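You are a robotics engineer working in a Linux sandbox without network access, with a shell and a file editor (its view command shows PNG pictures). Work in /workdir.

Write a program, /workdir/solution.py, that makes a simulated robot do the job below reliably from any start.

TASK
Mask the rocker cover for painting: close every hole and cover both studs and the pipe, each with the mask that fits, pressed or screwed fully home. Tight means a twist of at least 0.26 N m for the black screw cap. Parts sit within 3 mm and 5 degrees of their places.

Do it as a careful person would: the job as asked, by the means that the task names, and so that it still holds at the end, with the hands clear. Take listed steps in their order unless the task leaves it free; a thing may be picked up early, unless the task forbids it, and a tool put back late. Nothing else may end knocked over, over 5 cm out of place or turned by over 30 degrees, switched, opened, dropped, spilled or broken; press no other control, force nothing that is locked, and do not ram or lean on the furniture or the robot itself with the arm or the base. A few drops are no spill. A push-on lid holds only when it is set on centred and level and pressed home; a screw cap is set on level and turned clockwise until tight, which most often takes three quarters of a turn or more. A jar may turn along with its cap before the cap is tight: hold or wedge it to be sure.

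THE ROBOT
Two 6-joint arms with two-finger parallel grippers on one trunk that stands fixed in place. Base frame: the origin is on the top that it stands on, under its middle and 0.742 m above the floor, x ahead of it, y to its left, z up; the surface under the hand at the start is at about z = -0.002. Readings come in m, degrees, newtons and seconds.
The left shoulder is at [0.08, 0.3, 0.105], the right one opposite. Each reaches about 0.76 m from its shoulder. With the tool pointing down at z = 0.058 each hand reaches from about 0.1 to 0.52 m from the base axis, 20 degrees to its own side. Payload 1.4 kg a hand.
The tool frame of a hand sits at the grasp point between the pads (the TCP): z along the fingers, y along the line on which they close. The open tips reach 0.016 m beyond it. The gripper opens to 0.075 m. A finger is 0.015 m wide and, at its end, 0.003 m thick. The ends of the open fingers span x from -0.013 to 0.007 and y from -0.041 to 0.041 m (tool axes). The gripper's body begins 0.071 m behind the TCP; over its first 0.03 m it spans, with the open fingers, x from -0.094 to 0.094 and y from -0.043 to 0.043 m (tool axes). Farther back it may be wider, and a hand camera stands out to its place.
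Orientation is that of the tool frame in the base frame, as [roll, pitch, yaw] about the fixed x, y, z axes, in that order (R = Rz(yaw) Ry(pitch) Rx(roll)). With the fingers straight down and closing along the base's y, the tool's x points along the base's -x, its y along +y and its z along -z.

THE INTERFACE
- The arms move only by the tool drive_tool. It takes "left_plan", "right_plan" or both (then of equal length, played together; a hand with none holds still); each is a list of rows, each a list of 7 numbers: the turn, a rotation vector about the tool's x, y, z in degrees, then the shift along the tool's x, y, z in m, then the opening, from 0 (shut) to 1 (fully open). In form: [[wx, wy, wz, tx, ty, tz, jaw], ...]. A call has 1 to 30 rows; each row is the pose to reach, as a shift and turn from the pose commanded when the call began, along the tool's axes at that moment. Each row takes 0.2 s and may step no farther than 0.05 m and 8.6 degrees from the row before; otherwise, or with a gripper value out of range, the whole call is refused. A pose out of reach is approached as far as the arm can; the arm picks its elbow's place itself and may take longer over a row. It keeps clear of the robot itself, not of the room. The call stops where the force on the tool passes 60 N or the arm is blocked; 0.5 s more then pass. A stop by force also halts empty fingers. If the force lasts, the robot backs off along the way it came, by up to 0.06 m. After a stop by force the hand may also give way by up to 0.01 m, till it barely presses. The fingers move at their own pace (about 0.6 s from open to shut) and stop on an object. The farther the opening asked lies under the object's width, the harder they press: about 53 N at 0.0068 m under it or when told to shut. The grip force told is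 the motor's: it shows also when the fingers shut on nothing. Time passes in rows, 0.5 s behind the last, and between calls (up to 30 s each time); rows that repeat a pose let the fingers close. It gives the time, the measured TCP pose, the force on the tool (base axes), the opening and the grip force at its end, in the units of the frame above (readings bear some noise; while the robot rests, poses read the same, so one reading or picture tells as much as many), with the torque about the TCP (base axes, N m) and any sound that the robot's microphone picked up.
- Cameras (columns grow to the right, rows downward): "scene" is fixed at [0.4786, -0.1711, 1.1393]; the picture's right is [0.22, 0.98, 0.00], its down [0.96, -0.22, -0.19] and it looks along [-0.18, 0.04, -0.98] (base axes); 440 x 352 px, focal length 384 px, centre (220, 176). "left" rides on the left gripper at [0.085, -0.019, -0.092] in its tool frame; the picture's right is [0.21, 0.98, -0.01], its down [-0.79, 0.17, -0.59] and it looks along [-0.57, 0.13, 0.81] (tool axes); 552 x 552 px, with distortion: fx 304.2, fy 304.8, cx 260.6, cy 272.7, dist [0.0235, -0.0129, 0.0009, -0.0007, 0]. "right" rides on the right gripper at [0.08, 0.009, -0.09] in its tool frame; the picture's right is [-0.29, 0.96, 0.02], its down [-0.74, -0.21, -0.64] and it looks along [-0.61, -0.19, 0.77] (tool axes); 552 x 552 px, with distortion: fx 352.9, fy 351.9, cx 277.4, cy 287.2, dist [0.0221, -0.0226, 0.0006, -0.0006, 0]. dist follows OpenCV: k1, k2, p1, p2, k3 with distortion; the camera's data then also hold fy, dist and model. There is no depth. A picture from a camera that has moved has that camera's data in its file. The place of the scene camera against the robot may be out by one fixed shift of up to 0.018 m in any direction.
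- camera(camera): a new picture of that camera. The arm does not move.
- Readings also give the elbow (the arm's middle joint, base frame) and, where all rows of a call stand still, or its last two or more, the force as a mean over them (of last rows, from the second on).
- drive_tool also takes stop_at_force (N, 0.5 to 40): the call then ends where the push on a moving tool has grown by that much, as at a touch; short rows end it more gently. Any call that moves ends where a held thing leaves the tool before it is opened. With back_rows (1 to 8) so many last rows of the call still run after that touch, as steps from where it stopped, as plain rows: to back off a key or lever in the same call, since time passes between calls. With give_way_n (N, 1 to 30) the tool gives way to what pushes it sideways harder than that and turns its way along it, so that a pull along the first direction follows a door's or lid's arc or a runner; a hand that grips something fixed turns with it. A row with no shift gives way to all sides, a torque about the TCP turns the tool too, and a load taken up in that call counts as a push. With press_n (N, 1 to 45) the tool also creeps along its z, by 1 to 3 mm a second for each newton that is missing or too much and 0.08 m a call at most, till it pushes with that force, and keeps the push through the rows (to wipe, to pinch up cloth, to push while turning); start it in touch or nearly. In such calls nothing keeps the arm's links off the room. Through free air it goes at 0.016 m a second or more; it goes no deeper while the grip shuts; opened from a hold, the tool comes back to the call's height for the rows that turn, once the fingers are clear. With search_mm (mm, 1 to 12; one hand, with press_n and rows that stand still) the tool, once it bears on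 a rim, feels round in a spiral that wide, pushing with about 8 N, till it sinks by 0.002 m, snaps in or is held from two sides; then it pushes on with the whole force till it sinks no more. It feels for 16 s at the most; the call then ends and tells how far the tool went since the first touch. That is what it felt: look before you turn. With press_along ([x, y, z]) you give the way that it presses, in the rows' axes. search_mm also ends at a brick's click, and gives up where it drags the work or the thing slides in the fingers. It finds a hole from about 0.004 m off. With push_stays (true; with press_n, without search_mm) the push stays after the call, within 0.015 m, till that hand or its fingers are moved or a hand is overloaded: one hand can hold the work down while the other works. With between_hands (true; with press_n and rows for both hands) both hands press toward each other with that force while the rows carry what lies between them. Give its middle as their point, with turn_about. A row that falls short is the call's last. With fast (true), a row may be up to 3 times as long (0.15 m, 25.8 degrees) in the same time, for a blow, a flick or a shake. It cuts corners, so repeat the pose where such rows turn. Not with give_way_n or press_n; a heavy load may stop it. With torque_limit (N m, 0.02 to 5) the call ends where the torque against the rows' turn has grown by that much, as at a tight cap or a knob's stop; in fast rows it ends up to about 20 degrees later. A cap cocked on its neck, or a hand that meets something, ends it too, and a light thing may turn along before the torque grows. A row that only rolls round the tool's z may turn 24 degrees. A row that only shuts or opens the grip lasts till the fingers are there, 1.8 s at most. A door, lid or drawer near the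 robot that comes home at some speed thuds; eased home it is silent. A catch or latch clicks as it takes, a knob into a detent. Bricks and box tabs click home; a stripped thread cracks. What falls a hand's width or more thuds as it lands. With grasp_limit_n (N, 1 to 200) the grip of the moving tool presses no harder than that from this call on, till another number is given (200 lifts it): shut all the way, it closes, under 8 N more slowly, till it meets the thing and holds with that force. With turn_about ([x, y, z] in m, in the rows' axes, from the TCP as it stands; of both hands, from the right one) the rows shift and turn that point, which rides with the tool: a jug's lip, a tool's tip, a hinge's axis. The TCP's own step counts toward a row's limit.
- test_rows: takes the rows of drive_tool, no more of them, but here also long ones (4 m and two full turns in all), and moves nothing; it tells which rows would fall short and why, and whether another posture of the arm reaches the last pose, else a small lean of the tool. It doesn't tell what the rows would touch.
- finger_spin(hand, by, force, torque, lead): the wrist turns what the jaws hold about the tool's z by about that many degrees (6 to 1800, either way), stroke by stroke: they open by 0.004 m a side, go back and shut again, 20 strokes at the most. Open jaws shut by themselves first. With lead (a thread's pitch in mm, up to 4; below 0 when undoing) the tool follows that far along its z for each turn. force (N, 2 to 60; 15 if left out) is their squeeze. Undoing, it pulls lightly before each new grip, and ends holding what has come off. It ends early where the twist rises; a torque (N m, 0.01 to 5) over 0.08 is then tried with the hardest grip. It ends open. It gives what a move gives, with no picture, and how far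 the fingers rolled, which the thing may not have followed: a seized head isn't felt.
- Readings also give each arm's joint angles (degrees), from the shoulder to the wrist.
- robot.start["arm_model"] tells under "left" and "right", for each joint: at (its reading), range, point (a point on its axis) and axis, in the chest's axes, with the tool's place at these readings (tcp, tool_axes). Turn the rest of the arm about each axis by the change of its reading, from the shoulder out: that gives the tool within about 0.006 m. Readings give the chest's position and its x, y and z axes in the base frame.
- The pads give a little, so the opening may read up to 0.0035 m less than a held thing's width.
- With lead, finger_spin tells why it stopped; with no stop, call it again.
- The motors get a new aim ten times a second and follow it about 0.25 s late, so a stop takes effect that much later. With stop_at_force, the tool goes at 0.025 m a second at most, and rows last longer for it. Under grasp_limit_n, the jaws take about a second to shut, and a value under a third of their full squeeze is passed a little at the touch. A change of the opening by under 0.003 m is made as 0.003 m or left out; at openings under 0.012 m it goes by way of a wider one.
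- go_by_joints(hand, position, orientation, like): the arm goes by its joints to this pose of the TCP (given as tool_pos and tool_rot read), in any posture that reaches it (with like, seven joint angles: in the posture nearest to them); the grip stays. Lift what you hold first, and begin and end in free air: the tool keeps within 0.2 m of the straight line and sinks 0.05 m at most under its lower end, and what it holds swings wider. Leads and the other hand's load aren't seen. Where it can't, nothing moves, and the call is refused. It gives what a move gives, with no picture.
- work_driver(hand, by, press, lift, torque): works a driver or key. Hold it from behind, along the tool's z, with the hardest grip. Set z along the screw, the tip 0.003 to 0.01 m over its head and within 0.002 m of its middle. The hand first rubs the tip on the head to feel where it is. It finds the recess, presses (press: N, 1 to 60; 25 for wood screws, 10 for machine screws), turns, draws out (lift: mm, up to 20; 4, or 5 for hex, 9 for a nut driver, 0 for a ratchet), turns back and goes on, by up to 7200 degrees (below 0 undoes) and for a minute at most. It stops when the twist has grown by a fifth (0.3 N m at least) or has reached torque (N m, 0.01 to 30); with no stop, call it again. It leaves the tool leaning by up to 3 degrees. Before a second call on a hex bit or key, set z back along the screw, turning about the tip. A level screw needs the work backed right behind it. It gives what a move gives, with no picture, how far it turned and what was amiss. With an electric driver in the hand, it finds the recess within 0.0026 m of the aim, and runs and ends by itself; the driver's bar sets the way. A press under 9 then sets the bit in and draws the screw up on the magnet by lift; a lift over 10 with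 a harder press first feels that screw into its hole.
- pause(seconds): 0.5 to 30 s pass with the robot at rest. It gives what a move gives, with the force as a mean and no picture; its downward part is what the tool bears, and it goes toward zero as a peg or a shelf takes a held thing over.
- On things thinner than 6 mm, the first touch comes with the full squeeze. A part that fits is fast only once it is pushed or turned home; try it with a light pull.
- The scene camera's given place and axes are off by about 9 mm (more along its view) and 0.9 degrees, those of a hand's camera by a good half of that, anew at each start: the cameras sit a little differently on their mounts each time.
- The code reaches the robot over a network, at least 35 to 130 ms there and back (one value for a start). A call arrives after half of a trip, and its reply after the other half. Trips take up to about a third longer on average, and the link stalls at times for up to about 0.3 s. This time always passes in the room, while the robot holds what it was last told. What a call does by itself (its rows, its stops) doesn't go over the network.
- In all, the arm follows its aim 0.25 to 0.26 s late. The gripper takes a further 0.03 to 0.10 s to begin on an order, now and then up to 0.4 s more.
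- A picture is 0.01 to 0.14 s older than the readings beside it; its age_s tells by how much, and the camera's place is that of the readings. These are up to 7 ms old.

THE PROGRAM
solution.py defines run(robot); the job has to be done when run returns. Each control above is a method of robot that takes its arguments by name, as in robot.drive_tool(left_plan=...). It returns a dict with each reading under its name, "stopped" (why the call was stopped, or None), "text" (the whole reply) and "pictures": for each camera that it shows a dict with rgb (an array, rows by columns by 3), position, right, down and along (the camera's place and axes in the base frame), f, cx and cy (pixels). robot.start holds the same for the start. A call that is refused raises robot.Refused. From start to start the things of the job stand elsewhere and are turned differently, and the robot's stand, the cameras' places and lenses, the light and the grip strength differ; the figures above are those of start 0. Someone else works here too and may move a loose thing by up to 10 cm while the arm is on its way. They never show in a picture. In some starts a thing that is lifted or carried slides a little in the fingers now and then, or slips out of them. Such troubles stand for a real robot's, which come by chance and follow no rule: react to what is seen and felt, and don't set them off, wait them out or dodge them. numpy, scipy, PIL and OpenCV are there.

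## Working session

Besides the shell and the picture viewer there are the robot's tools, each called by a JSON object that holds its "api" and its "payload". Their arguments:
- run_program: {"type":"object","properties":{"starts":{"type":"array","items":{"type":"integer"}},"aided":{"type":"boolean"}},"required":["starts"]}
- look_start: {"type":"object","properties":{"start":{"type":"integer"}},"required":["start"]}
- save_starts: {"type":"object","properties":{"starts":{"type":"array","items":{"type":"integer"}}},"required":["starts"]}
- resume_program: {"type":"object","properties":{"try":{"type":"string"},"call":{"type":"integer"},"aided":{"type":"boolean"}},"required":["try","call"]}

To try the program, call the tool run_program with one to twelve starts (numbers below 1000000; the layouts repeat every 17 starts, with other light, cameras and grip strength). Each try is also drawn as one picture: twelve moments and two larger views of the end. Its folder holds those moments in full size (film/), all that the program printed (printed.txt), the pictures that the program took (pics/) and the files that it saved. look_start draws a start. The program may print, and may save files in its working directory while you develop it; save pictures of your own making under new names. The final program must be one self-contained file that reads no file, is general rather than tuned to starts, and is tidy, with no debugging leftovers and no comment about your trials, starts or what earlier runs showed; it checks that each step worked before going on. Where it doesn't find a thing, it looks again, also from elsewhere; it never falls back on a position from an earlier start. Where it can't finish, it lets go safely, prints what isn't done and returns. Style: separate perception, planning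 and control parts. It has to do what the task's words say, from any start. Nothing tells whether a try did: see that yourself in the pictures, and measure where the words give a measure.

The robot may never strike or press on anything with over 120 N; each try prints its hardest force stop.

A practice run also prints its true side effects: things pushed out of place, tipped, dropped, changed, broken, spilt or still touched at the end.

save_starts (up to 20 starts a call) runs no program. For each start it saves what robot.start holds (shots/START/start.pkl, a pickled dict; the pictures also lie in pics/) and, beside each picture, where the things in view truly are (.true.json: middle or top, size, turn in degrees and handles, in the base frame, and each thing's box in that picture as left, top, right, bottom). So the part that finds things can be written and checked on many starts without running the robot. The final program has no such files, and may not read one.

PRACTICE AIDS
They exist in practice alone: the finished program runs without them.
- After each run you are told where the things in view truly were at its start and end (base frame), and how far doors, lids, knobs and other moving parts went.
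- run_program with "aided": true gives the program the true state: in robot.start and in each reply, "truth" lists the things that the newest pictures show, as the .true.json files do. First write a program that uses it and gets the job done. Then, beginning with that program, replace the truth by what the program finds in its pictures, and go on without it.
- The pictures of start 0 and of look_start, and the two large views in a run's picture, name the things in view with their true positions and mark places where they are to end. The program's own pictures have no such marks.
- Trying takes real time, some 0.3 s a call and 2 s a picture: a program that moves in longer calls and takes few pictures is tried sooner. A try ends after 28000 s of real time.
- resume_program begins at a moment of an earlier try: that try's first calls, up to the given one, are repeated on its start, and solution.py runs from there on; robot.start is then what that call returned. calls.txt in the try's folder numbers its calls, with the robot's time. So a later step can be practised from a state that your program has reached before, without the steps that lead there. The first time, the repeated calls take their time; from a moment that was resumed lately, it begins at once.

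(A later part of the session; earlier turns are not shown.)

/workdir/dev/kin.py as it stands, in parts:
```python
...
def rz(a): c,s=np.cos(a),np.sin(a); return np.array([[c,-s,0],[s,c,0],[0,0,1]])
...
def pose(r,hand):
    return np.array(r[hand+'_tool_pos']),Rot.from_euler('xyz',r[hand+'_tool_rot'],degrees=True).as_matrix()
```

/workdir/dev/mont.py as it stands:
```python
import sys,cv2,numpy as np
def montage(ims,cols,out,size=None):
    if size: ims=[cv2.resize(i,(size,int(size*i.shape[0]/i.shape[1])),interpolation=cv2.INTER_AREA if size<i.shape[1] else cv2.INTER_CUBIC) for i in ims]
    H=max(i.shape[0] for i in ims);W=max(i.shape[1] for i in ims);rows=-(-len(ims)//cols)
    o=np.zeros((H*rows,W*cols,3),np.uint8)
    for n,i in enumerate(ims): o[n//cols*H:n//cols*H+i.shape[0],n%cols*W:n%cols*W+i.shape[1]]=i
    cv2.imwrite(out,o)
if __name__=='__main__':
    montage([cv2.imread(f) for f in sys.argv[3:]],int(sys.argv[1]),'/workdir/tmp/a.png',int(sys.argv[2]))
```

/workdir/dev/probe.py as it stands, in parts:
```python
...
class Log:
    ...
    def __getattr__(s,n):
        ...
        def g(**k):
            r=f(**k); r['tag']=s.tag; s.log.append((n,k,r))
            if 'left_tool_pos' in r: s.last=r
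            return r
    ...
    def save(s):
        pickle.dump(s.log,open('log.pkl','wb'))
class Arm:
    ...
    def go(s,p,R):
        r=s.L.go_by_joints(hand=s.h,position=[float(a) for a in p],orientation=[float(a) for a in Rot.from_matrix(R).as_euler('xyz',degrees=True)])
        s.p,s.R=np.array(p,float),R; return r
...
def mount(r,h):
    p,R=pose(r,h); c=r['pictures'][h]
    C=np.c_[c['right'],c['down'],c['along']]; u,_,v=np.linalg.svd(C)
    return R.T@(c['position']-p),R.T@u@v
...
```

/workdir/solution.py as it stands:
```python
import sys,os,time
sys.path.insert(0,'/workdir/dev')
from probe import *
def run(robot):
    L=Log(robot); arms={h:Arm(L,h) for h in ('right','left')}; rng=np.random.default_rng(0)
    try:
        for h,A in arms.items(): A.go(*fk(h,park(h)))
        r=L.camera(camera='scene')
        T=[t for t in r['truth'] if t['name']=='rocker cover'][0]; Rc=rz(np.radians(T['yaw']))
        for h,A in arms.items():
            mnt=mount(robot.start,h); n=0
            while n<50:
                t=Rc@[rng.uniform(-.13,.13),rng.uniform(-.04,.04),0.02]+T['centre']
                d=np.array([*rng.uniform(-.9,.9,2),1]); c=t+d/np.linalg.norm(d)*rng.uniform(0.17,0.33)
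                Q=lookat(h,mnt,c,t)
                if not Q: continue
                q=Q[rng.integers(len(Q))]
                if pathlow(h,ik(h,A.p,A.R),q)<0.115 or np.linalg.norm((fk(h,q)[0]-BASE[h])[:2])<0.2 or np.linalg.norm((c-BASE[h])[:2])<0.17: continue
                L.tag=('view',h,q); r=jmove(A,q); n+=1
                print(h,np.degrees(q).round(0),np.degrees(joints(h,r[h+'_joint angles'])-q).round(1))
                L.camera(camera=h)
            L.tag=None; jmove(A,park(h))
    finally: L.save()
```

{"api": "run_program", "payload": {"starts": [0,2,3], "aided": true}}

```text
start 0: the program ran to its end; ended at 309 s after 209 calls; force stops 0; side effects: none; picture: runs/005_start0/film.png
truly, at the start (base frame, m): blue bung middle [0.585, -0.381, 0.017], turned -116.0 degrees; blue bung middle [0.201, -0.465, 0.017], turned 77.0 degrees; blue bung middle [0.374, 0.296, 0.017], turned -54.0 degrees; blue bung middle [0.464, 0.235, 0.017], turned -74.0 degrees; yellow bung middle [0.441, -0.514, 0.025], turned 136.0 degrees; yellow bung middle [0.5, -0.144, 0.008], turned 76.0 degrees; yellow bung middle [0.499, -0.275, 0.007], turned 26.0 degrees; yellow bung middle [0.251, 0.058, 0.011], turned 103.0 degrees; green stud cap middle [0.371, -0.442, 0.034], turned 142.0 degrees; green stud cap middle [0.276, 0.223, 0.034], turned -140.0 degrees; red pipe cap middle [0.337, 0.207, 0.037], turned -1.0 degrees; black screw cap middle [0.407, -0.634, 0.015], turned -171.0 degrees; orange sensor mask middle [0.244, 0.305, 0.014], turned 166.0 degrees; mask board middle [0.384, -0.516, 0.01], turned 111.0 degrees; mask board middle [0.302, 0.173, 0.01], turned 88.0 degrees; rocker cover middle [0.346, -0.165, 0.044], turned 100.0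 degrees
truly, at the end (base frame, m): blue bung middle [0.585, -0.381, 0.017], turned -116.0 degrees; blue bung middle [0.201, -0.465, 0.017], turned 77.0 degrees; blue bung middle [0.374, 0.296, 0.017], turned -54.0 degrees; blue bung middle [0.464, 0.235, 0.017], turned -74.0 degrees; yellow bung middle [0.441, -0.514, 0.025], turned 136.0 degrees; yellow bung middle [0.5, -0.144, 0.008], turned 76.0 degrees; yellow bung middle [0.499, -0.275, 0.007], turned 26.0 degrees; yellow bung middle [0.251, 0.058, 0.011], turned 103.0 degrees; green stud cap middle [0.371, -0.442, 0.034], turned 142.0 degrees; green stud cap middle [0.276, 0.223, 0.034], turned -140.0 degrees; red pipe cap middle [0.337, 0.207, 0.037], turned -1.0 degrees; black screw cap middle [0.407, -0.634, 0.015], turned -171.0 degrees; orange sensor mask middle [0.244, 0.305, 0.014], turned 166.0 degrees; mask board middle [0.384, -0.516, 0.01], turned 111.0 degrees; rocker cover middle [0.346, -0.165, 0.044], turned 100.0 degrees; mask board middle [0.302, 0.173, 0.01], turned 88.0 degrees
3 -1.   2.6]
left [-47.  44.  40.  72.  21. -91.] [-0.4 -2.2  2.8  0.3 -1.9 -2.2]
left [-29. -18. 137.  12.  45. -91.] [-0.4  0.8 -1.1  2.8 -1.2 -0.4]
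left [ -62.   16.   68.   73.   -2. -102.] [ 0.4 -1.3  1.6 -2.9  2.   1.2]
left [-75.  36.  65.  60. -40.  79.] [ 0.5 -1.   0.9  1.   1.4 -3. ]
left [-84.  32.  69.  41. -48. 110.] [ 0.4  1.9 -1.   1.6  1.2 -2.6]
left [ -62.   27.   61.   61.    1. -102.] [-0.4  1.4  0.9 -0.8 -0.6  1.3]
left [ -41.   55.   26.   62.   46. -113.] [-0.1 -1.9  2.5 -0.4 -2.3  0.9]
left [-47.  31.  55.  84.  23. -99.] [ 0.4  1.1 -0.5 -1.9  2.1 -1.5]
left [-39.  18.  64.  84.   2. 109.] [-0.6  1.3 -0.9 -0.2  0.5 -2. ]
left [-38.  19.  63.  77.  29. -98.] [-0.3  0.   0.   0.8 -1.   2.8]
left [-44.  20.  83.  56.  32. -40.] [ 0.3 -0.5 -1.   1.7 -1.1 -2.5]
left [-36.  23.  80.  66.  38. -87.] [-0.4 -0.8  1.  -0.9 -1.1  2.5]
left [ -35.   41.   57.   76.   47. -114.] [-0.4 -1.5  2.  -2.  -1.7  2.6]
left [ -61.   59.   18.   77.    1. -111.] [-0.  -3.7  5.6 -1.9  0.9 -0.8]
left [-50.   9.  93.  54.   4. 115.] [-0.5  1.2 -0.7  0.9 -0.6 -2.8]
left [-94.  11. 101.  73. -64.  84.] [ 0.3 -0.6 -1.2 -0.   1.8  0.7]
left [ -65.   46.   25.   85.   -9. -100.] [-0.3 -1.   0.  -0.2 -1.1  2.7]
left [ -63.   45.   36.   69.   -2. -107.] [-0.3 -0.8  0.1  1.8 -1.1  1.5]
left [ -30.   -9.  131.   12.   41. -106.] [-0.7  1.  -0.8  2.3 -1.9 -1. ]
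left [ -26.   37.   60.   82.   58. -101.] [-0.4 -1.3  1.7 -2.6 -1.3 -0.7]
left [-37.  43.  58.  57.  57. -57.] [ 0.6 -1.6  1.6  1.4  0.5 -2.2]
left [ -53.   -2.  112.   35.   -0. -105.] [ 0.7  0.5 -0.7  1.8  2.5  2.3]
left [-51.  22.  80.  39.  26. -61.] [-0.6 -1.4  1.7 -1.3 -1.8 -2.4]
left [-66.  29.  58.  66. -18.  86.] [ 0.4 -1.1  0.7 -0.9  1.3 -2.9]
left [-43.  14.  85.  54.  24. -71.] [-0.5  1.2 -0.7  0.7 -1.3  2.6]
left [-54.  50.  37.  62.  15. -87.] [ 0.4 -2.4  3.6 -2.1  0.9  1.3]
left [-60.  27.  54.  79.  -4. -86.] [ 0.5  1.2 -1.5 -1.6  2.   0.4]
left [-73.   1. 103.  46. -29.  90.] [ 0.5  1.1 -0.7  1.   1.1 -2.5]
left [-53.  17.  83.  54.   6. -82.] [-0.4 -0.9  1.1 -0.8 -1.   2.9]
left [ -28.   32.   63.   68.   56. -103.] [-0.3 -1.3  1.6 -1.8 -2.9  1.3]
left [-59.  11.  75.  67.  -1. -89.] [ 0.3  0.9 -0.7 -0.2  2.3 -1.3]
left [-31.  21.  99.  22.  58. -75.] [-0.4 -1.2 -0.4  2.1 -3.1 -1.3]
left [-61.  31.  69.  41.  11. -98.] [ 0.2 -1.4  2.  -1.8  1.5  1. ]
left [ -27.   43.   55.   84.   63. -100.] [-0.2 -1.1  1.1 -1.1 -1.5  0.6]
left [-57.  17.  80.  44.  13. -78.] [ 0.3  1.5 -1.5  1.6  1.2 -1. ]

start 2: the program crashed; ended at 3 s after 3 calls; force stops 0; side effects: none; picture: runs/005_start2/film.png
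truly, at the start (base frame, m): blue bung middle [0.222, -0.498, 0.011], turned 102.0 degrees; blue bung middle [0.607, -0.457, 0.011], turned -56.0 degrees; blue bung middle [0.126, 0.183, 0.011], turned 97.0 degrees; blue bung middle [0.576, 0.116, 0.011], turned 171.0 degrees; yellow bung middle [0.496, -0.196, 0.002], turned -37.0 degrees; yellow bung middle [0.195, 0.208, 0.002], turned 125.0 degrees; yellow bung middle [0.505, -0.331, 0.002], turned 110.0 degrees; yellow bung middle [0.229, 0.039, 0.002], turned 175.0 degrees; green stud cap middle [0.355, 0.345, 0.027], turned 35.0 degrees; green stud cap middle [0.345, -0.316, 0.027], turned -169.0 degrees; red pipe cap middle [0.41, -0.327, 0.03], turned 155.0 degrees; black screw cap middle [0.212, -0.292, 0.009], turned 13.0 degrees; orange sensor mask middle [0.36, 0.428, 0.008], turned -136.0 degrees; mask board middle [0.353, 0.309, 0.005], turned 93.0 degrees; mask board middle [0.363, -0.37, 0.005], turned 82.0 degrees; rocker cover middle [0.354, -0.047, 0.036], turned 90.0 degrees
truly, at the end (base frame, m): blue bung middle [0.222, -0.498, 0.011], turned 102.0 degrees; blue bung middle [0.607, -0.457, 0.011], turned -56.0 degrees; blue bung middle [0.126, 0.183, 0.011], turned 97.0 degrees; blue bung middle [0.576, 0.116, 0.011], turned 171.0 degrees; yellow bung middle [0.195, 0.208, 0.002], turned 125.0 degrees; yellow bung middle [0.229, 0.039, 0.002], turned 175.0 degrees; green stud cap middle [0.355, 0.345, 0.027], turned 35.0 degrees; green stud cap middle [0.345, -0.316, 0.027], turned -169.0 degrees; red pipe cap middle [0.41, -0.327, 0.03], turned 155.0 degrees; black screw cap middle [0.212, -0.292, 0.009], turned 13.0 degrees; orange sensor mask middle [0.36, 0.428, 0.008], turned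 -136.0 degrees; mask board middle [0.363, -0.37, 0.005], turned 82.0 degrees; mask board middle [0.353, 0.309, 0.005], turned 93.0 degrees
Traceback (most recent call last):
  File "solution.py", line 9, in run
    T=[t for t in r['truth'] if t['name']=='rocker cover'][0]; Rc=rz(np.radians(T['yaw']))
      ~~~~~~~~~~~~~~~~~~~~~~~~~~~~~~~~~~~~~~~~~~~~~~~~~~~~^^^
IndexError: list index out of range

start 3: the program crashed; ended at 2 s after 3 calls; force stops 0; side effects: none; picture: runs/005_start3/film.png
truly, at the start (base frame, m): blue bung middle [0.191, -0.038, 0.01], turned -10.0 degrees; blue bung middle [0.34, -0.379, 0.01], turned 156.0 degrees; blue bung middle [0.219, 0.218, 0.01], turned 6.0 degrees; blue bung middle [0.209, 0.438, 0.01], turned 142.0 degrees; yellow bung middle [0.477, -0.14, 0.001], turned 23.0 degrees; yellow bung middle [0.481, 0.564, 0.001], turned 137.0 degrees; yellow bung middle [0.465, -0.362, 0.001], turned -132.0 degrees; yellow bung middle [0.483, 0.51, 0.001], turned 151.0 degrees; green stud cap middle [0.415, -0.204, 0.025], turned -166.0 degrees; green stud cap middle [0.432, 0.47, 0.025], turned -148.0 degrees; red pipe cap middle [0.482, 0.434, 0.028], turned -99.0 degrees; black screw cap middle [0.485, -0.083, 0.008], turned 158.0 degrees; orange sensor mask middle [0.597, 0.203, 0.007], turned 81.0 degrees; mask board middle [0.428, -0.263, 0.004], turned 86.0 degrees; mask board middle [0.419, 0.412, 0.004], turned 78.0 degrees; rocker cover middle [0.37, 0.108, 0.034], turned 82.0 degrees
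truly, at the end (base frame, m): blue bung middle [0.191, -0.038, 0.01], turned -10.0 degrees; blue bung middle [0.34, -0.379, 0.01], turned 156.0 degrees; blue bung middle [0.219, 0.218, 0.01], turned 6.0 degrees; blue bung middle [0.209, 0.438, 0.01], turned 142.0 degrees; yellow bung middle [0.477, -0.14, 0.001], turned 23.0 degrees; yellow bung middle [0.481, 0.564, 0.001], turned 137.0 degrees; yellow bung middle [0.465, -0.362, 0.001], turned -132.0 degrees; yellow bung middle [0.483, 0.51, 0.001], turned 151.0 degrees; green stud cap middle [0.432, 0.47, 0.025], turned -148.0 degrees; red pipe cap middle [0.482, 0.434, 0.028], turned -99.0 degrees; black screw cap middle [0.485, -0.083, 0.008], turned 158.0 degrees; orange sensor mask middle [0.597, 0.203, 0.007], turned 81.0 degrees; mask board middle [0.419, 0.412, 0.004], turned 78.0 degrees; mask board middle [0.428, -0.263, 0.004], turned 86.0 degrees
Traceback (most recent call last):
  File "solution.py", line 9, in run
    T=[t for t in r['truth'] if t['name']=='rocker cover'][0]; Rc=rz(np.radians(T['yaw']))
      ~~~~~~~~~~~~~~~~~~~~~~~~~~~~~~~~~~~~~~~~~~~~~~~~~~~~^^^
IndexError: list index out of range
```

```bash
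cd /workdir; sed -i "s/for t in r\['truth'\] if/for t in robot.start['truth'] if/; /print(h,np.degrees/d" solution.py; python3 dev/mont.py 6 276 $(ls runs/005_start0/pics/*t.png | awk 'NR%4==0' | head -24)
```

```text
(no output)
```

{"api": "run_program", "payload": {"starts": [2,3], "aided": true}}

```text
start 2: the program ran to its end; ended at 305 s after 209 calls; force stops 0; side effects: none; picture: runs/006_start2/film.png
truly, at the start (base frame, m): blue bung middle [0.222, -0.498, 0.011], turned 102.0 degrees; blue bung middle [0.607, -0.457, 0.011], turned -56.0 degrees; blue bung middle [0.126, 0.183, 0.011], turned 97.0 degrees; blue bung middle [0.576, 0.116, 0.011], turned 171.0 degrees; yellow bung middle [0.496, -0.196, 0.002], turned -37.0 degrees; yellow bung middle [0.195, 0.208, 0.002], turned 125.0 degrees; yellow bung middle [0.505, -0.331, 0.002], turned 110.0 degrees; yellow bung middle [0.229, 0.039, 0.002], turned 175.0 degrees; green stud cap middle [0.355, 0.345, 0.027], turned 35.0 degrees; green stud cap middle [0.345, -0.316, 0.027], turned -169.0 degrees; red pipe cap middle [0.41, -0.327, 0.03], turned 155.0 degrees; black screw cap middle [0.212, -0.292, 0.009], turned 13.0 degrees; orange sensor mask middle [0.36, 0.428, 0.008], turned -136.0 degrees; mask board middle [0.353, 0.309, 0.005], turned 93.0 degrees; mask board middle [0.363, -0.37, 0.005], turned 82.0 degrees; rocker cover middle [0.354, -0.047, 0.036], turned 90.0 degrees
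truly, at the end (base frame, m): blue bung middle [0.222, -0.498, 0.011], turned 102.0 degrees; blue bung middle [0.607, -0.457, 0.011], turned -56.0 degrees; blue bung middle [0.126, 0.183, 0.011], turned 97.0 degrees; yellow bung middle [0.496, -0.196, 0.002], turned -37.0 degrees; yellow bung middle [0.195, 0.208, 0.002], turned 125.0 degrees; yellow bung middle [0.505, -0.331, 0.002], turned 110.0 degrees; yellow bung middle [0.229, 0.039, 0.002], turned 175.0 degrees; green stud cap middle [0.345, -0.316, 0.027], turned -169.0 degrees; red pipe cap middle [0.41, -0.327, 0.03], turned 155.0 degrees; black screw cap middle [0.212, -0.292, 0.009], turned 13.0 degrees; orange sensor mask middle [0.36, 0.428, 0.008], turned -136.0 degrees; mask board middle [0.363, -0.37, 0.005], turned 82.0 degrees; mask board middle [0.353, 0.309, 0.005], turned 93.0 degrees

start 3: the program ran to its end; ended at 312 s after 209 calls; force stops 0; side effects: none; picture: runs/006_start3/film.png
truly, at the start (base frame, m): blue bung middle [0.191, -0.038, 0.01], turned -10.0 degrees; blue bung middle [0.34, -0.379, 0.01], turned 156.0 degrees; blue bung middle [0.219, 0.218, 0.01], turned 6.0 degrees; blue bung middle [0.209, 0.438, 0.01], turned 142.0 degrees; yellow bung middle [0.477, -0.14, 0.001], turned 23.0 degrees; yellow bung middle [0.481, 0.564, 0.001], turned 137.0 degrees; yellow bung middle [0.465, -0.362, 0.001], turned -132.0 degrees; yellow bung middle [0.483, 0.51, 0.001], turned 151.0 degrees; green stud cap middle [0.415, -0.204, 0.025], turned -166.0 degrees; green stud cap middle [0.432, 0.47, 0.025], turned -148.0 degrees; red pipe cap middle [0.482, 0.434, 0.028], turned -99.0 degrees; black screw cap middle [0.485, -0.083, 0.008], turned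 158.0 degrees; orange sensor mask middle [0.597, 0.203, 0.007], turned 81.0 degrees; mask board middle [0.428, -0.263, 0.004], turned 86.0 degrees; mask board middle [0.419, 0.412, 0.004], turned 78.0 degrees; rocker cover middle [0.37, 0.108, 0.034], turned 82.0 degrees
truly, at the end (base frame, m): blue bung middle [0.191, -0.038, 0.01], turned -10.0 degrees; blue bung middle [0.34, -0.379, 0.01], turned 156.0 degrees; blue bung middle [0.219, 0.218, 0.01], turned 6.0 degrees; blue bung middle [0.209, 0.438, 0.01], turned 142.0 degrees; yellow bung middle [0.477, -0.14, 0.001], turned 23.0 degrees; yellow bung middle [0.481, 0.564, 0.001], turned 137.0 degrees; yellow bung middle [0.465, -0.362, 0.001], turned -132.0 degrees; yellow bung middle [0.483, 0.51, 0.001], turned 151.0 degrees; green stud cap middle [0.415, -0.204, 0.025], turned -166.0 degrees; red pipe cap middle [0.482, 0.434, 0.028], turned -99.0 degrees; black screw cap middle [0.485, -0.083, 0.008], turned 158.0 degrees; orange sensor mask middle [0.597, 0.203, 0.007], turned 81.0 degrees; mask board middle [0.419, 0.412, 0.004], turned 78.0 degrees; mask board middle [0.428, -0.263, 0.004], turned 86.0 degrees
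```

View /workdir/tmp/a.png

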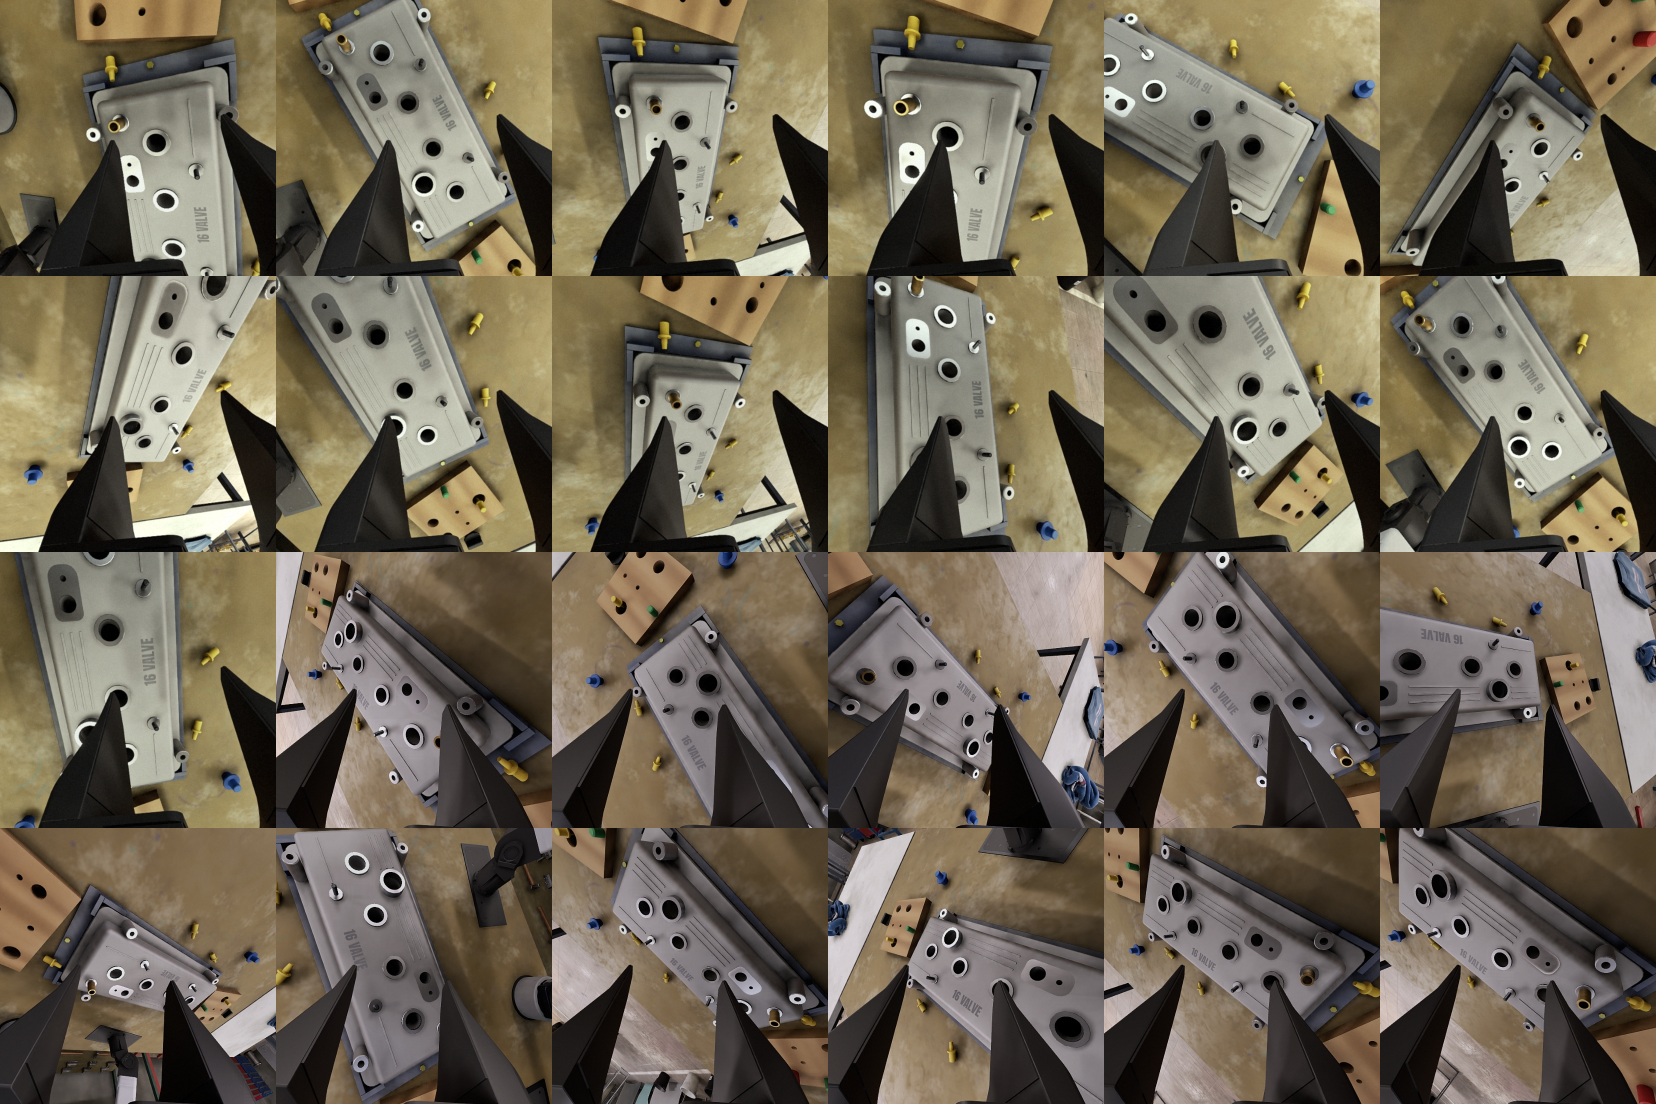

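```bash
cd /workdir; cat > dev/vis.py <<'E'
import cv2, numpy as np, pickle
from kin import *
from scipy.ndimage import map_coordinates
class Lens:
    def __init__(s,c):
        s.f=c['f']; s.K=np.array([[c['f'],0,c['cx']],[0,c.get('fy',c['f']),c['cy']],[0,0,1.]]); s.d=np.array(c.get('dist',np.zeros(5)),float)
    def norm(s,px): return cv2.undistortPoints(np.array(px,float).reshape(-1,1,2),s.K,s.d).reshape(-1,2)
    def project(s,P):
        x,y=P[...,0]/P[...,2],P[...,1]/P[...,2]; r=np.minimum(x*x+y*y,2.5); k1,k2,p1,p2,k3=s.d; g=1+r*(k1+r*(k2+r*k3))
        return np.stack([(x*g+2*p1*x*y+p2*(r+2*x*x))*s.K[0,0]+s.K[0,2],(y*g+p1*(r+2*y*y)+2*p2*x*y)*s.K[1,1]+s.K[1,2]],-1)
def campose(c):
    u,_,v=np.linalg.svd(np.c_[c['right'],c['down'],c['along']]); return np.array(c['position']),u@v
def sample(im,P): return cv2.remap(im,P[...,0].astype('f'),P[...,1].astype('f'),cv2.INTER_CUBIC,borderMode=cv2.BORDER_REPLICATE)
def ell_pts(e,n):
    (x,y),(a,b),t=e; A=np.linspace(0,2*np.pi,n,endpoint=False); R=rz(np.radians(t))[:2,:2]
    N=np.c_[np.cos(A)*b,np.sin(A)*a]@R.T
    return np.c_[np.cos(A)*a/2,np.sin(A)*b/2]@R.T+[x,y],N/np.linalg.norm(N,axis=1)[:,None]
def ell_dist(e,P):
    (x,y),(a,b),t=e; U=(P-[x,y])@rz(np.radians(t))[:2,:2]/[a/2,b/2]; r=np.linalg.norm(U,axis=1)+1e-9
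    return (r-1)*r/(np.linalg.norm(U/[a/2,b/2],axis=1)+1e-9)
def dark_ellipses(rgb):
    g=cv2.GaussianBlur(rgb.astype('f').mean(2),(0,0),0.7); cand=[]
    for th in (12,17,23,30,39,50,64,82,105,135,170):
        cs,_=cv2.findContours((g<th).astype('u1'),cv2.RETR_LIST,cv2.CHAIN_APPROX_NONE)
        for c in cs:
            if len(c)<8 or len(c)>450 or cv2.contourArea(c,True)>0: continue
            e=cv2.fitEllipse(c); a,b=e[1]
            if not(a>1.5 and b<3.5*a): continue
            d=ell_dist(e,c[:,0].astype(float)).std()
            if d<0.3+0.03*a: cand.append((e[0],(a+1,b+1),e[2]))
    out=[]; T=np.arange(-3,3.01,0.5)
    for e in cand:
        for it in range(2):
            P,N=ell_pts(e,32); S=sample(g,P[:,None]+N[:,None]*T[None,:,None]); D=S[:,2:]-S[:,:-2]
            i=np.clip(D.argmax(1),1,D.shape[1]-2); k=np.arange(32); l,m,r=D[k,i-1],D[k,i],D[k,i+1]
            E=P+N*(T[i+1]+0.25*np.clip((l-r)/np.minimum(l-2*m+r,-1e-6),-2,2))[:,None]
            e=cv2.fitEllipse(E.astype('f'))
            if not e[1][0]>1.5: break
        else:
            d=ell_dist(e,E); ins=np.median(sample(g,((E-e[0])*0.4+e[0])[None])); outs=np.median(sample(g,(E+2*N)[None]))
            if d.std()<0.25+0.004*e[1][1] and np.percentile(m,10)>2 and ins<0.6*outs and E.min()>1 and (E<np.array(g.shape[::-1])-2).all():
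                out.append((np.median(m)/(d.std()+0.15),e,E,d.std()))
    out.sort(key=lambda a:-a[0]); keep=[]
    for o in out:
        if all(np.hypot(*np.subtract(o[1][0],k[1][0]))>0.4*max(k[1][1][0],o[1][1][0]) for k in keep): keep.append(o)
    return keep
def views(run):
    log=pickle.load(open(f'/workdir/runs/{run}/log.pkl','rb')); last=log[0][2]; out=[]
    for n,k,r in log[1:]:
        if 'left_tool_pos' in r: last=r
        if n=='camera': out.append(dict(cam=k['camera'],pic=r['pictures'][k['camera']],state=last,tag=r['tag'],truth=r.get('truth')))
    return log[0][2],out
E
cat > tmp/det.py <<'E'
import sys,time; sys.path.insert(0,'dev')
from vis import *; from mont import montage
for run in ('005_start0','006_start2','006_start3'):
    st,V=views(run); ims=[]; t=time.time()
    for v in V:
        v['ell']=dark_ellipses(v['pic']['rgb']); im=v['pic'].pop('rgb')[...,::-1].copy()
        for _,e,E,d in v['ell']: cv2.ellipse(im,e,(0,255,0),1)
        ims.append(im)
    print((time.time()-t)/len(V))
    for p in st['pictures'].values(): p.pop('rgb')
    pickle.dump((st,V),open(f'tmp/{run}.pkl','wb'))
montage(ims[::17],3,'tmp/a.png')
E
python3 tmp/det.py
```

```text
0.0821756395963159
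0.07651525912898602
0.07936801296649593
```

View /workdir/tmp/a.png

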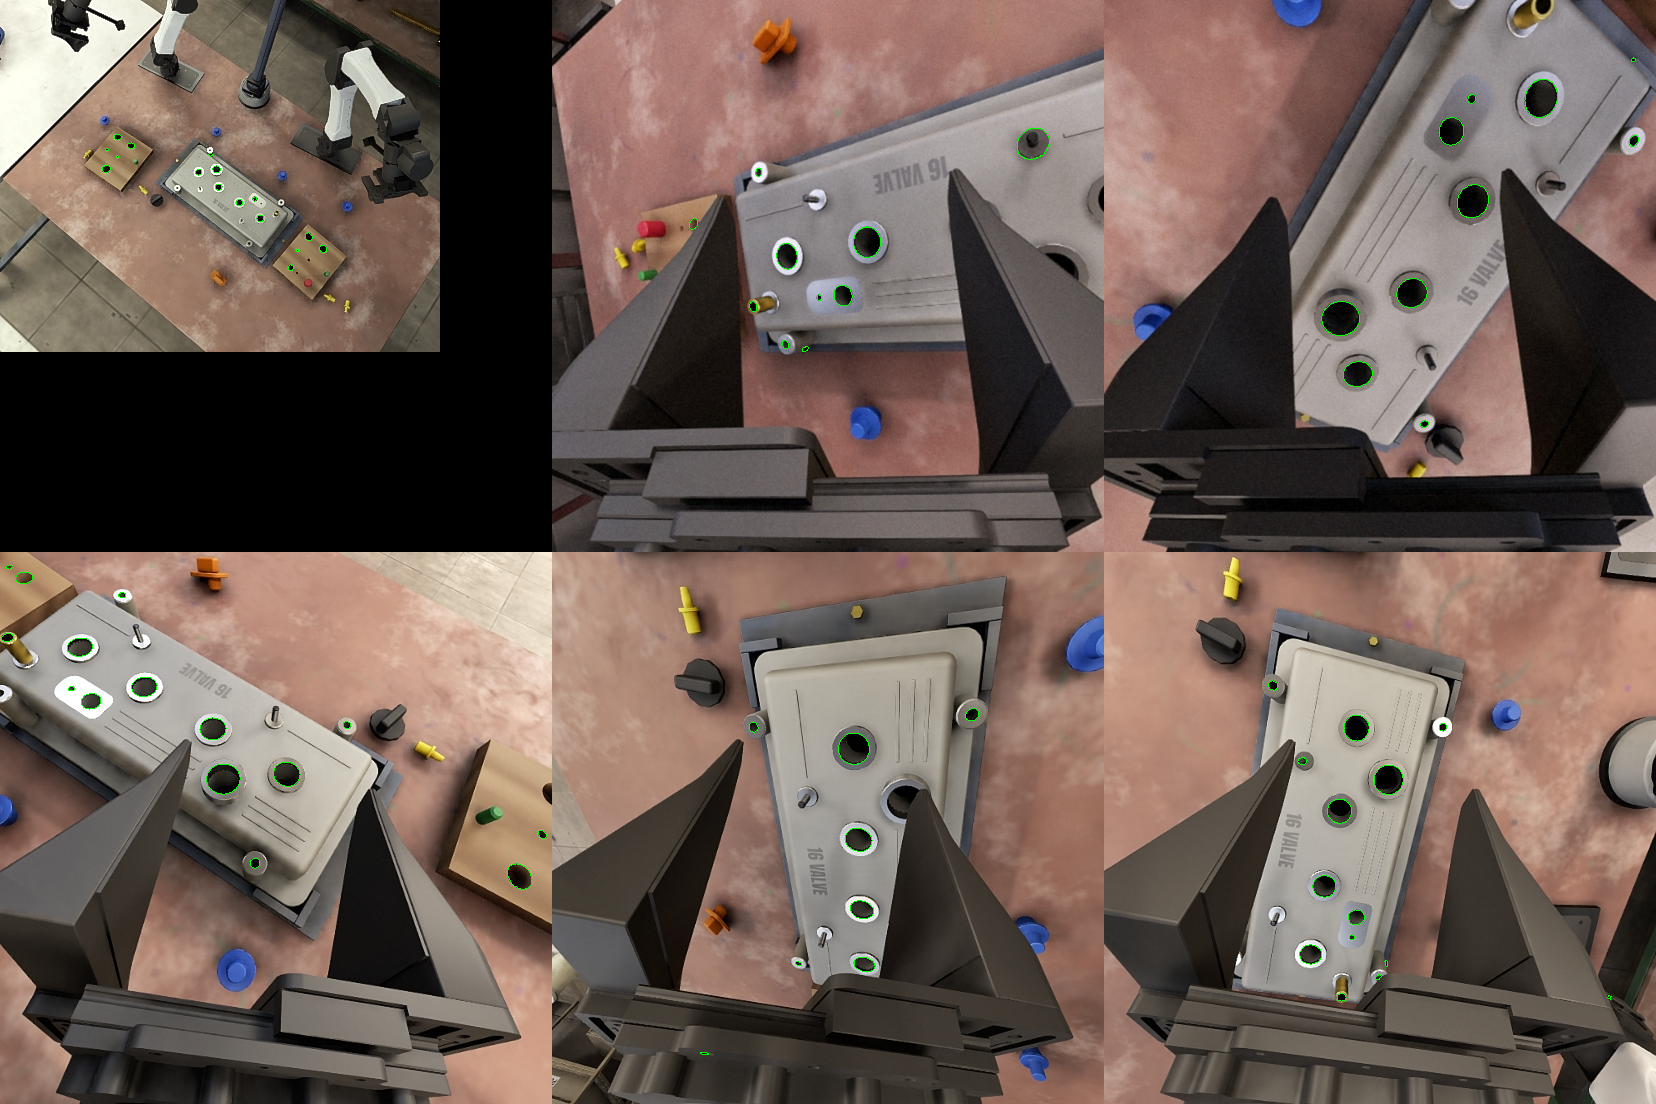

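```bash
cd /workdir; cat > tmp/ba.py <<'E'
import sys,time,itertools; sys.path.insert(0,'dev')
from vis import *
from scipy.optimize import least_squares
from scipy.sparse import lil_matrix
np.set_printoptions(precision=2,suppress=True,linewidth=200)
H=np.array([[-123,0,56,11.5],[-41,0,56,11.5],[41,0,56,11.5],[123,0,56,11.5],[-82,41,67,15],[72,41,56,8],[97,41,56,2.7],[155,41,77,5],[-142,83,54,4],[142,83,54,4],[-142,-83,54,4],[142,-83,54,4]])*1e-3
import os
if os.path.exists('tmp/H.npy'): H=np.load('tmp/H.npy')
def assoc(v,T,k):
    ln=Lens(v['pic']); p,R=campose(v['pic']); Rc=rz(np.radians(T['yaw'])); o=np.array([*T['centre'][:2],T['centre'][2]-0.042*k])
    p=Rc.T@(p-o)/k; R=Rc.T@R; v['nom']=(p,R); v['frame']=(o,Rc,k)
    D=[];
    for _,e,E,d in v['ell']:
        n=np.c_[ln.norm(E),np.ones(32)]; r=n@R.T; X=p[:2]+r[:,:2]*((0.056-p[2])/r[:,2])[:,None]; c=X.mean(0); D.append((c[0]+1j*c[1],np.linalg.norm(X-c,axis=1).mean(),n))
    if len(D)<4: return
    Z=np.array([d[0] for d in D]); Rr=np.array([d[1] for d in D]); m=(0.056-p[2])/(H[:,2]-p[2]); M=p[:2]+(H[:,:2]-p[:2])*m[:,None]; M=M[:,0]+1j*M[:,1]
    ok=(np.abs(np.log(Rr[:,None]/(H[:,3]*m)))<0.3)&(np.abs(Z[:,None]-M)<0.08); prs=np.argwhere(ok); best=(0,)
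    for (a,i),(b,j) in itertools.combinations(prs,2):
        if a==b or i==j: continue
        s=(M[i]-M[j])/(Z[a]-Z[b])
        if abs(s-1)>0.25: continue
        d=np.abs(((Z-Z[a])*s+M[i])[:,None]-M)+~ok; sc=np.clip(1-(d.min(0)/0.012)**2,0,1).sum()
        if sc>best[0]: best=(sc,[(d[:,j].argmin(),j) for j in range(len(H)) if d[:,j].min()<0.012])
    if best[0]<3.5: return
    v['m']=[(j,D[a][2]) for a,j in best[1]]; v['f']=ln.f; return True
def res(x,H,v):
    R=Rot.from_rotvec(x[3:]).as_matrix()@v['nom'][1]; p=v['nom'][0]+x[:3]; J=[j for j,_ in v['m']]; r=np.array([n for _,n in v['m']])@R.T
    t=(H[J,2,None]-p[2])/r[...,2]; X=p[:2]+r[...,:2]*t[...,None]-H[J,None,:2]; d=(np.linalg.norm(X,axis=2)-H[J,3,None])/t*v['f']
    return (d-0.8*d.mean(1,keepdims=True)).ravel()
if __name__=='__main__':
  ALL={}
  for run in ('005_start0','006_start2','006_start3'):
    st,V=pickle.load(open(f'tmp/{run}.pkl','rb')); T=[t for t in st['truth'] if t['name']=='rocker cover'][0]; k=T['size'][0]/0.39
    V=[v for v in V if v['cam']!='scene' and assoc(v,T,k)]; n=len(V); X=np.zeros((n,6)); Hc=H.copy()
    for it in range(8):
        N=48+6*n; A=np.zeros((N,N)); b=np.zeros(N); rs=[]
        for i,v in enumerate(V):
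            r=res(X[i],Hc,v); idx=[4*j+c for j,_ in v['m'] for c in range(4)]; Jc=[]
            for a in idx: h=Hc.copy(); h.flat[a]+=1e-6; Jc.append((res(X[i],h,v)-r)/1e-6)
            for a in range(6): x=X[i].copy(); x[a]+=1e-6; Jc.append((res(x,Hc,v)-r)/1e-6)
            rm=np.repeat(np.sqrt((r.reshape(-1,32)**2).mean(1)),32); w=1/(1+(rm/max(0.4,8/2**it))**2); Jc=np.array(Jc); idx+=list(range(48+6*i,54+6*i))
            A[np.ix_(idx,idx)]+=(Jc*w)@Jc.T; b[idx]-=Jc@(w*r); rs.append(rm); v['info']=(Jc[-6:]*w)@Jc[-6:].T
        g=[(0,-.123),(1,0),(2,.056),(12,.123),(13,0),(14,.056)]
        for a,val in g: A[a,a]+=1e14; b[a]+=1e14*(val-Hc.flat[a])
        u=np.zeros(N); u[[34,38]]=1; u[[42,46]]=-1; A+=1e14*np.outer(u,u); b-=1e14*u*(u[:48]@Hc.ravel())
        d=np.linalg.solve(A+np.eye(N)*10,b); Hc+=d[:48].reshape(-1,4); X+=d[48:].reshape(-1,6)
    print(run,n,np.median(np.concatenate(rs))); print(Hc.T*1000)
    for v,x in zip(V,X): v['x']=x
    ALL[run]=(st,V,Hc)
  pickle.dump(ALL,open('tmp/ba.pkl','wb')); np.save('tmp/H.npy',np.mean([a[2] for a in ALL.values()],0))
E
time python3 tmp/ba.py >/dev/null; python3 tmp/ba.py
```

```text
005_start0 99 0.11515800585807529
[[-123.    -41.     41.    123.    -82.     71.77   96.34  153.72 -143.48  143.49 -143.55  143.48]
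 [   0.      0.01   -0.01    0.     39.95   41.01   40.98   40.96   82.98   83.    -83.03  -83.04]
 [  56.     56.     55.99   56.     65.17   53.3    53.24   77.43   52.91   53.     52.96   52.95]
 [  11.98   12.02   12.06   12.06   14.06    9.      2.83    4.92    3.98    4.11    3.87    4.01]]
006_start2 95 0.1457349707585582
[[-123.    -41.     41.01  123.    -82.01   71.75   96.29  153.67 -143.51  143.42 -143.49  143.47]
 [   0.     -0.01   -0.      0.     39.96   41.     40.97   40.95   82.97   82.99  -83.03  -83.04]
 [  56.     56.01   55.99   56.     65.17   53.31   53.22   77.42   52.89   53.01   52.96   52.93]
 [  11.9    11.95   12.02   12.01   13.95    8.96    2.77    4.87    3.83    4.09    3.84    3.92]]
006_start3 94 0.11423485980144452
[[-123.    -41.02   40.97  123.    -82.05   71.7    96.25  153.59 -143.5   143.41 -143.48  143.49]
 [   0.     -0.02   -0.03   -0.     39.95   41.01   40.97   40.97   82.97   83.03  -83.01  -83.08]
 [  56.     55.99   55.99   56.     65.14   53.3    53.3    77.53   52.9    53.     52.92   52.99]
 [  12.04   12.02   12.02   12.02   14.06    8.94    2.72    4.79    4.04    4.03    3.97    3.9 ]]
real	0m6.120s
user	0m10.352s
sys	0m0.165s
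```

```bash
cd /workdir; cat > tmp/cal.py <<'E'
import sys; sys.path.insert(0,'dev')
from vis import *; from probe import mount
from scipy.optimize import least_squares
np.set_printoptions(precision=2,suppress=True,linewidth=200)
ALL=pickle.load(open('tmp/ba.pkl','rb'))
def rv(w): return Rot.from_rotvec(w).as_matrix()
def Rs(ax,a): w=np.zeros((len(a),3)); w[:,ax]=a; return rv(w)
def fkv(h,q,L=np.zeros(4)):
    Z=Rs(2,q[:,0]); p=q[:,1:4].sum(1); f=q[:,1]+q[:,2]+A_FORE
    v=np.stack([L_OFF+L[0]+(L_UP+L[1])*np.sin(q[:,1])+(L_FORE+L[2])*np.sin(f)+(L_WRIST+L[3])*np.sin(p),0*p,(L_UP+L[1])*np.cos(q[:,1])+(L_FORE+L[2])*np.cos(f)+(L_WRIST+L[3])*np.cos(p)],1)
    R=Z@Rs(1,p)@Rs(0,q[:,4])@Rs(2,q[:,5]); return BASE[h]+np.einsum('nij,nj->ni',Z,v)+R@TCP_OFF,R
def grav(q):
    def U(q):
        p=q[:,1:4].sum(1); f=q[:,1]+q[:,2]+A_FORE; e=L_UP*np.cos(q[:,1]); w=e+L_FORE*np.cos(f); 
        return 9.81*(1.2*e/2+0.9*(e+w)/2+0.45*(w+0.05*np.cos(p))+1.0*(w+0.074*np.cos(p)+0.05*np.cos(p)*np.cos(q[:,4])))
    return -np.stack([(U(q+np.eye(6)[i]*1e-5)-U(q))/1e-5 for i in range(6)],1)
def fit(run,terms,show=False):
    st,V,H=ALL[run]; o,Rc,k=V[0]['frame']; D={}
    for h in ('right','left'):
        W=[v for v in V if v['cam']==h and len(v['m'])>=6]; q=np.array([ik(h,*pose(v['state'],h)) for v in W]); qc=np.array([v['tag'][2] for v in W])
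        D[h]=dict(q=q,e=qc-q,g=grav(q),p=np.array([v['nom'][0]+v['x'][:3] for v in W]),R=np.array([rv(v['x'][3:])@v['nom'][1] for v in W]),m=mount(st,h),dq=np.diff(q,axis=0,prepend=q[:1]))
    names=[('c','pose',5)]+[(h,t,6) for h in D for t in ['off','mnt']+terms]
    def unpack(x):
        P={};i=0
        for h,t,n in names: P[h,t]=x[i:i+n]; i+=n
        return P
    def errs(x):
        P=unpack(x); c=P['c','pose']; out={}
        for h,d in D.items():
            g=lambda t:P.get((h,t),np.zeros(6))
            q=d['q']+np.radians(g('off')+g('comp')*d['g']+g('bl')*np.tanh(d['e']/0.003)+g('lag')*np.degrees(d['e'])+g('gain')*(d['q']-d['q'].mean(0))+g('gs')*np.tanh(d['g']/0.05)+g('sin')*np.sin(d['q'])+g('cos')*np.cos(d['q']))
            p,R=fkv(h,q,g('len')*1e-3); B=rv(np.radians(g('base')[3:])); p=(p-BASE[h])@B.T+BASE[h]+g('base')[:3]*1e-3; R=B@R
            pc=p+R@(d['m'][0]+g('mnt')[:3]*1e-3); RC=R@rv(np.radians(g('mnt')[3:]))@d['m'][1]
            Q=Rc@rz(np.radians(c[3])); pt=o+c[:3]*1e-3+d['p']@Q.T*k*(1+c[4]/1000); Rt=Q@d['R']
            out[h]=np.c_[((pt+0.2*Rt[:,:,2])-(pc+0.2*RC[:,:,2]))*1000,np.degrees(Rot.from_matrix(Rt@RC.transpose(0,2,1)).as_rotvec())]
        return out
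    sig=np.concatenate([[.4,.4,2,.3,1]]+[np.full(n,5.) for _,_,n in names[1:]])
    s=least_squares(lambda x:np.r_[(np.vstack(list(errs(x).values()))/[.3,.3,.3,.1,.1,.1]).ravel(),x/sig],np.zeros(len(sig)),loss='soft_l1',f_scale=3)
    E=errs(s.x); print(run,terms,*[np.sqrt((e**2).mean(0)) for e in E.values()])
    if show:
        for a,b in unpack(s.x).items(): print('    ',a,b)
    return D,E
if __name__=='__main__':
  for run in ALL:
    for t in ([],['comp'],['comp','bl'],['comp','lag'],['comp','gain'],['comp','gs'],['comp','len'],['comp','base'],['comp','sin','cos']): fit(run,t,t==['comp'])
E
time python3 tmp/cal.py
```

```text
005_start0 [] [0.76 0.77 0.88 0.43 0.28 0.28] [1.29 1.07 1.68 0.23 0.27 0.29]
005_start0 ['comp'] [0.68 0.78 0.86 0.32 0.17 0.28] [1.29 1.03 1.58 0.24 0.24 0.29]
     ('c', 'pose') [  4.54  -1.37   2.07  -0.52 -20.53]
     ('right', 'off') [-0.41  0.26 -0.67 -0.28 -0.23 -3.21]
     ('right', 'mnt') [ 0.45 -2.12  4.64 -0.45 -0.79  1.49]
     ('right', 'comp') [-0.    0.03  0.03  0.43 -1.54 -0.  ]
     ('left', 'off') [ 0.44 -0.09 -1.2  -0.32  0.92  1.09]
     ('left', 'mnt') [-0.32  1.14  9.54  0.16  0.15 -1.35]
     ('left', 'comp') [ 0.    0.06  0.22  0.03 -0.41  0.  ]
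005_start0 ['comp', 'bl'] [0.64 0.74 0.84 0.31 0.18 0.28] [0.73 0.76 1.52 0.21 0.26 0.23]
005_start0 ['comp', 'lag'] [0.63 0.72 0.85 0.3  0.17 0.27] [0.65 0.72 1.41 0.19 0.27 0.21]
005_start0 ['comp', 'gain'] [0.48 0.78 0.9  0.29 0.17 0.28] [1.25 1.04 1.57 0.2  0.22 0.27]
005_start0 ['comp', 'gs'] [0.6  0.78 0.88 0.31 0.17 0.27] [1.27 1.04 1.57 0.24 0.23 0.29]
005_start0 ['comp', 'len'] [0.57 0.79 0.86 0.31 0.18 0.28] [1.36 0.9  1.62 0.23 0.23 0.29]
005_start0 ['comp', 'base'] [0.45 0.71 0.51 0.17 0.13 0.22] [1.16 0.84 0.64 0.18 0.13 0.23]
005_start0 ['comp', 'sin', 'cos'] [0.44 0.74 0.88 0.27 0.17 0.26] [1.28 1.05 1.22 0.22 0.3  0.25]
006_start2 [] [ 5.6   7.51 24.91  2.22  5.6   0.89] [ 5.87  5.19 12.21  2.83  3.02  0.33]
006_start2 ['comp'] [ 5.6   7.48 24.81  2.21  5.59  0.89] [ 5.98  5.17 12.12  2.83  3.02  0.32]
     ('c', 'pose') [-10.96  -0.8    6.86   0.79 -26.47]
     ('right', 'off') [-0.65  0.53 -3.35  4.43 -0.97 -0.59]
     ('right', 'mnt') [-0.09  0.01 -2.19  0.11 -0.28 -0.62]
     ('right', 'comp') [ 0.    0.03  0.45  0.38  0.55 -0.  ]
     ('left', 'off') [ 0.89 -0.12 -2.5   4.63  0.9  -2.22]
     ('left', 'mnt') [-7.34 -0.76  8.48  0.19 -0.08  1.13]
     ('left', 'comp') [0.   0.07 0.43 0.21 0.33 0.  ]
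006_start2 ['comp', 'bl'] [ 5.5   7.43 24.7   2.23  5.58  0.8 ] [ 6.03  5.08 12.1   2.78  2.98  0.19]
006_start2 ['comp', 'lag'] [ 5.53  7.36 24.66  2.21  5.58  0.79] [ 6.08  5.11 12.1   2.8   2.98  0.2 ]
006_start2 ['comp', 'gain'] [ 5.58  7.52 24.62  2.22  5.6   0.82] [ 5.27  5.15 11.96  2.82  2.96  0.31]
006_start2 ['comp', 'gs'] [ 5.29  7.6  24.89  2.22  5.54  0.88] [ 6.02  5.25 12.11  2.83  3.01  0.32]
006_start2 ['comp', 'len'] [ 5.73  7.43 24.52  2.22  5.6   0.89] [ 5.24  5.12 11.88  2.82  3.    0.32]
006_start2 ['comp', 'base'] [ 5.31  7.89 25.2   2.3   5.56  0.87] [ 5.29  5.28 11.95  2.77  3.03  0.33]
006_start2 ['comp', 'sin', 'cos'] [ 5.52  7.14 24.43  2.14  5.61  0.78] [ 5.31  5.08 11.87  2.83  2.95  0.31]
006_start3 [] [4.04 2.06 2.79 1.12 2.72 0.37] [0.85 1.03 1.03 0.6  0.35 0.25]
006_start3 ['comp'] [3.94 2.17 2.69 1.13 2.72 0.37] [0.84 0.99 1.06 0.55 0.26 0.26]
     ('c', 'pose') [  5.14   3.95   3.91  -0.01 -21.73]
     ('right', 'off') [ 0.07 -0.57  0.2  -0.58 -0.6   2.64]
     ('right', 'mnt') [-10.52   0.52   1.93   0.62  -0.04  -0.33]
     ('right', 'comp') [-0.    0.09 -0.07  0.13 -0.2   0.  ]
     ('left', 'off') [ 0.59 -0.12 -0.29 -0.2   0.36  2.65]
     ('left', 'mnt') [ 1.12  1.27  1.4  -0.22  0.09 -0.36]
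     ('left', 'comp') [-0.    0.05 -0.03  0.08 -1.04  0.  ]
006_start3 ['comp', 'bl'] [3.79 1.99 2.67 1.11 2.72 0.27] [0.74 0.8  1.05 0.55 0.23 0.21]
006_start3 ['comp', 'lag'] [3.84 1.93 2.66 1.12 2.72 0.23] [0.76 0.78 1.01 0.54 0.2  0.17]
006_start3 ['comp', 'gain'] [3.84 2.15 2.67 1.13 2.73 0.32] [0.77 0.95 1.16 0.52 0.23 0.25]
006_start3 ['comp', 'gs'] [3.92 2.18 2.65 1.13 2.74 0.35] [0.77 0.95 1.   0.56 0.26 0.25]
006_start3 ['comp', 'len'] [3.89 2.18 2.69 1.13 2.71 0.37] [0.77 0.98 1.05 0.54 0.25 0.27]
006_start3 ['comp', 'base'] [3.9  2.07 2.87 1.06 2.76 0.32] [0.7  0.92 0.51 0.49 0.19 0.23]
006_start3 ['comp', 'sin', 'cos'] [3.8  2.18 2.83 1.13 2.68 0.33] [0.8  0.91 0.86 0.55 0.3  0.23]
real	0m12.048s
user	0m22.891s
sys	0m0.113s
```

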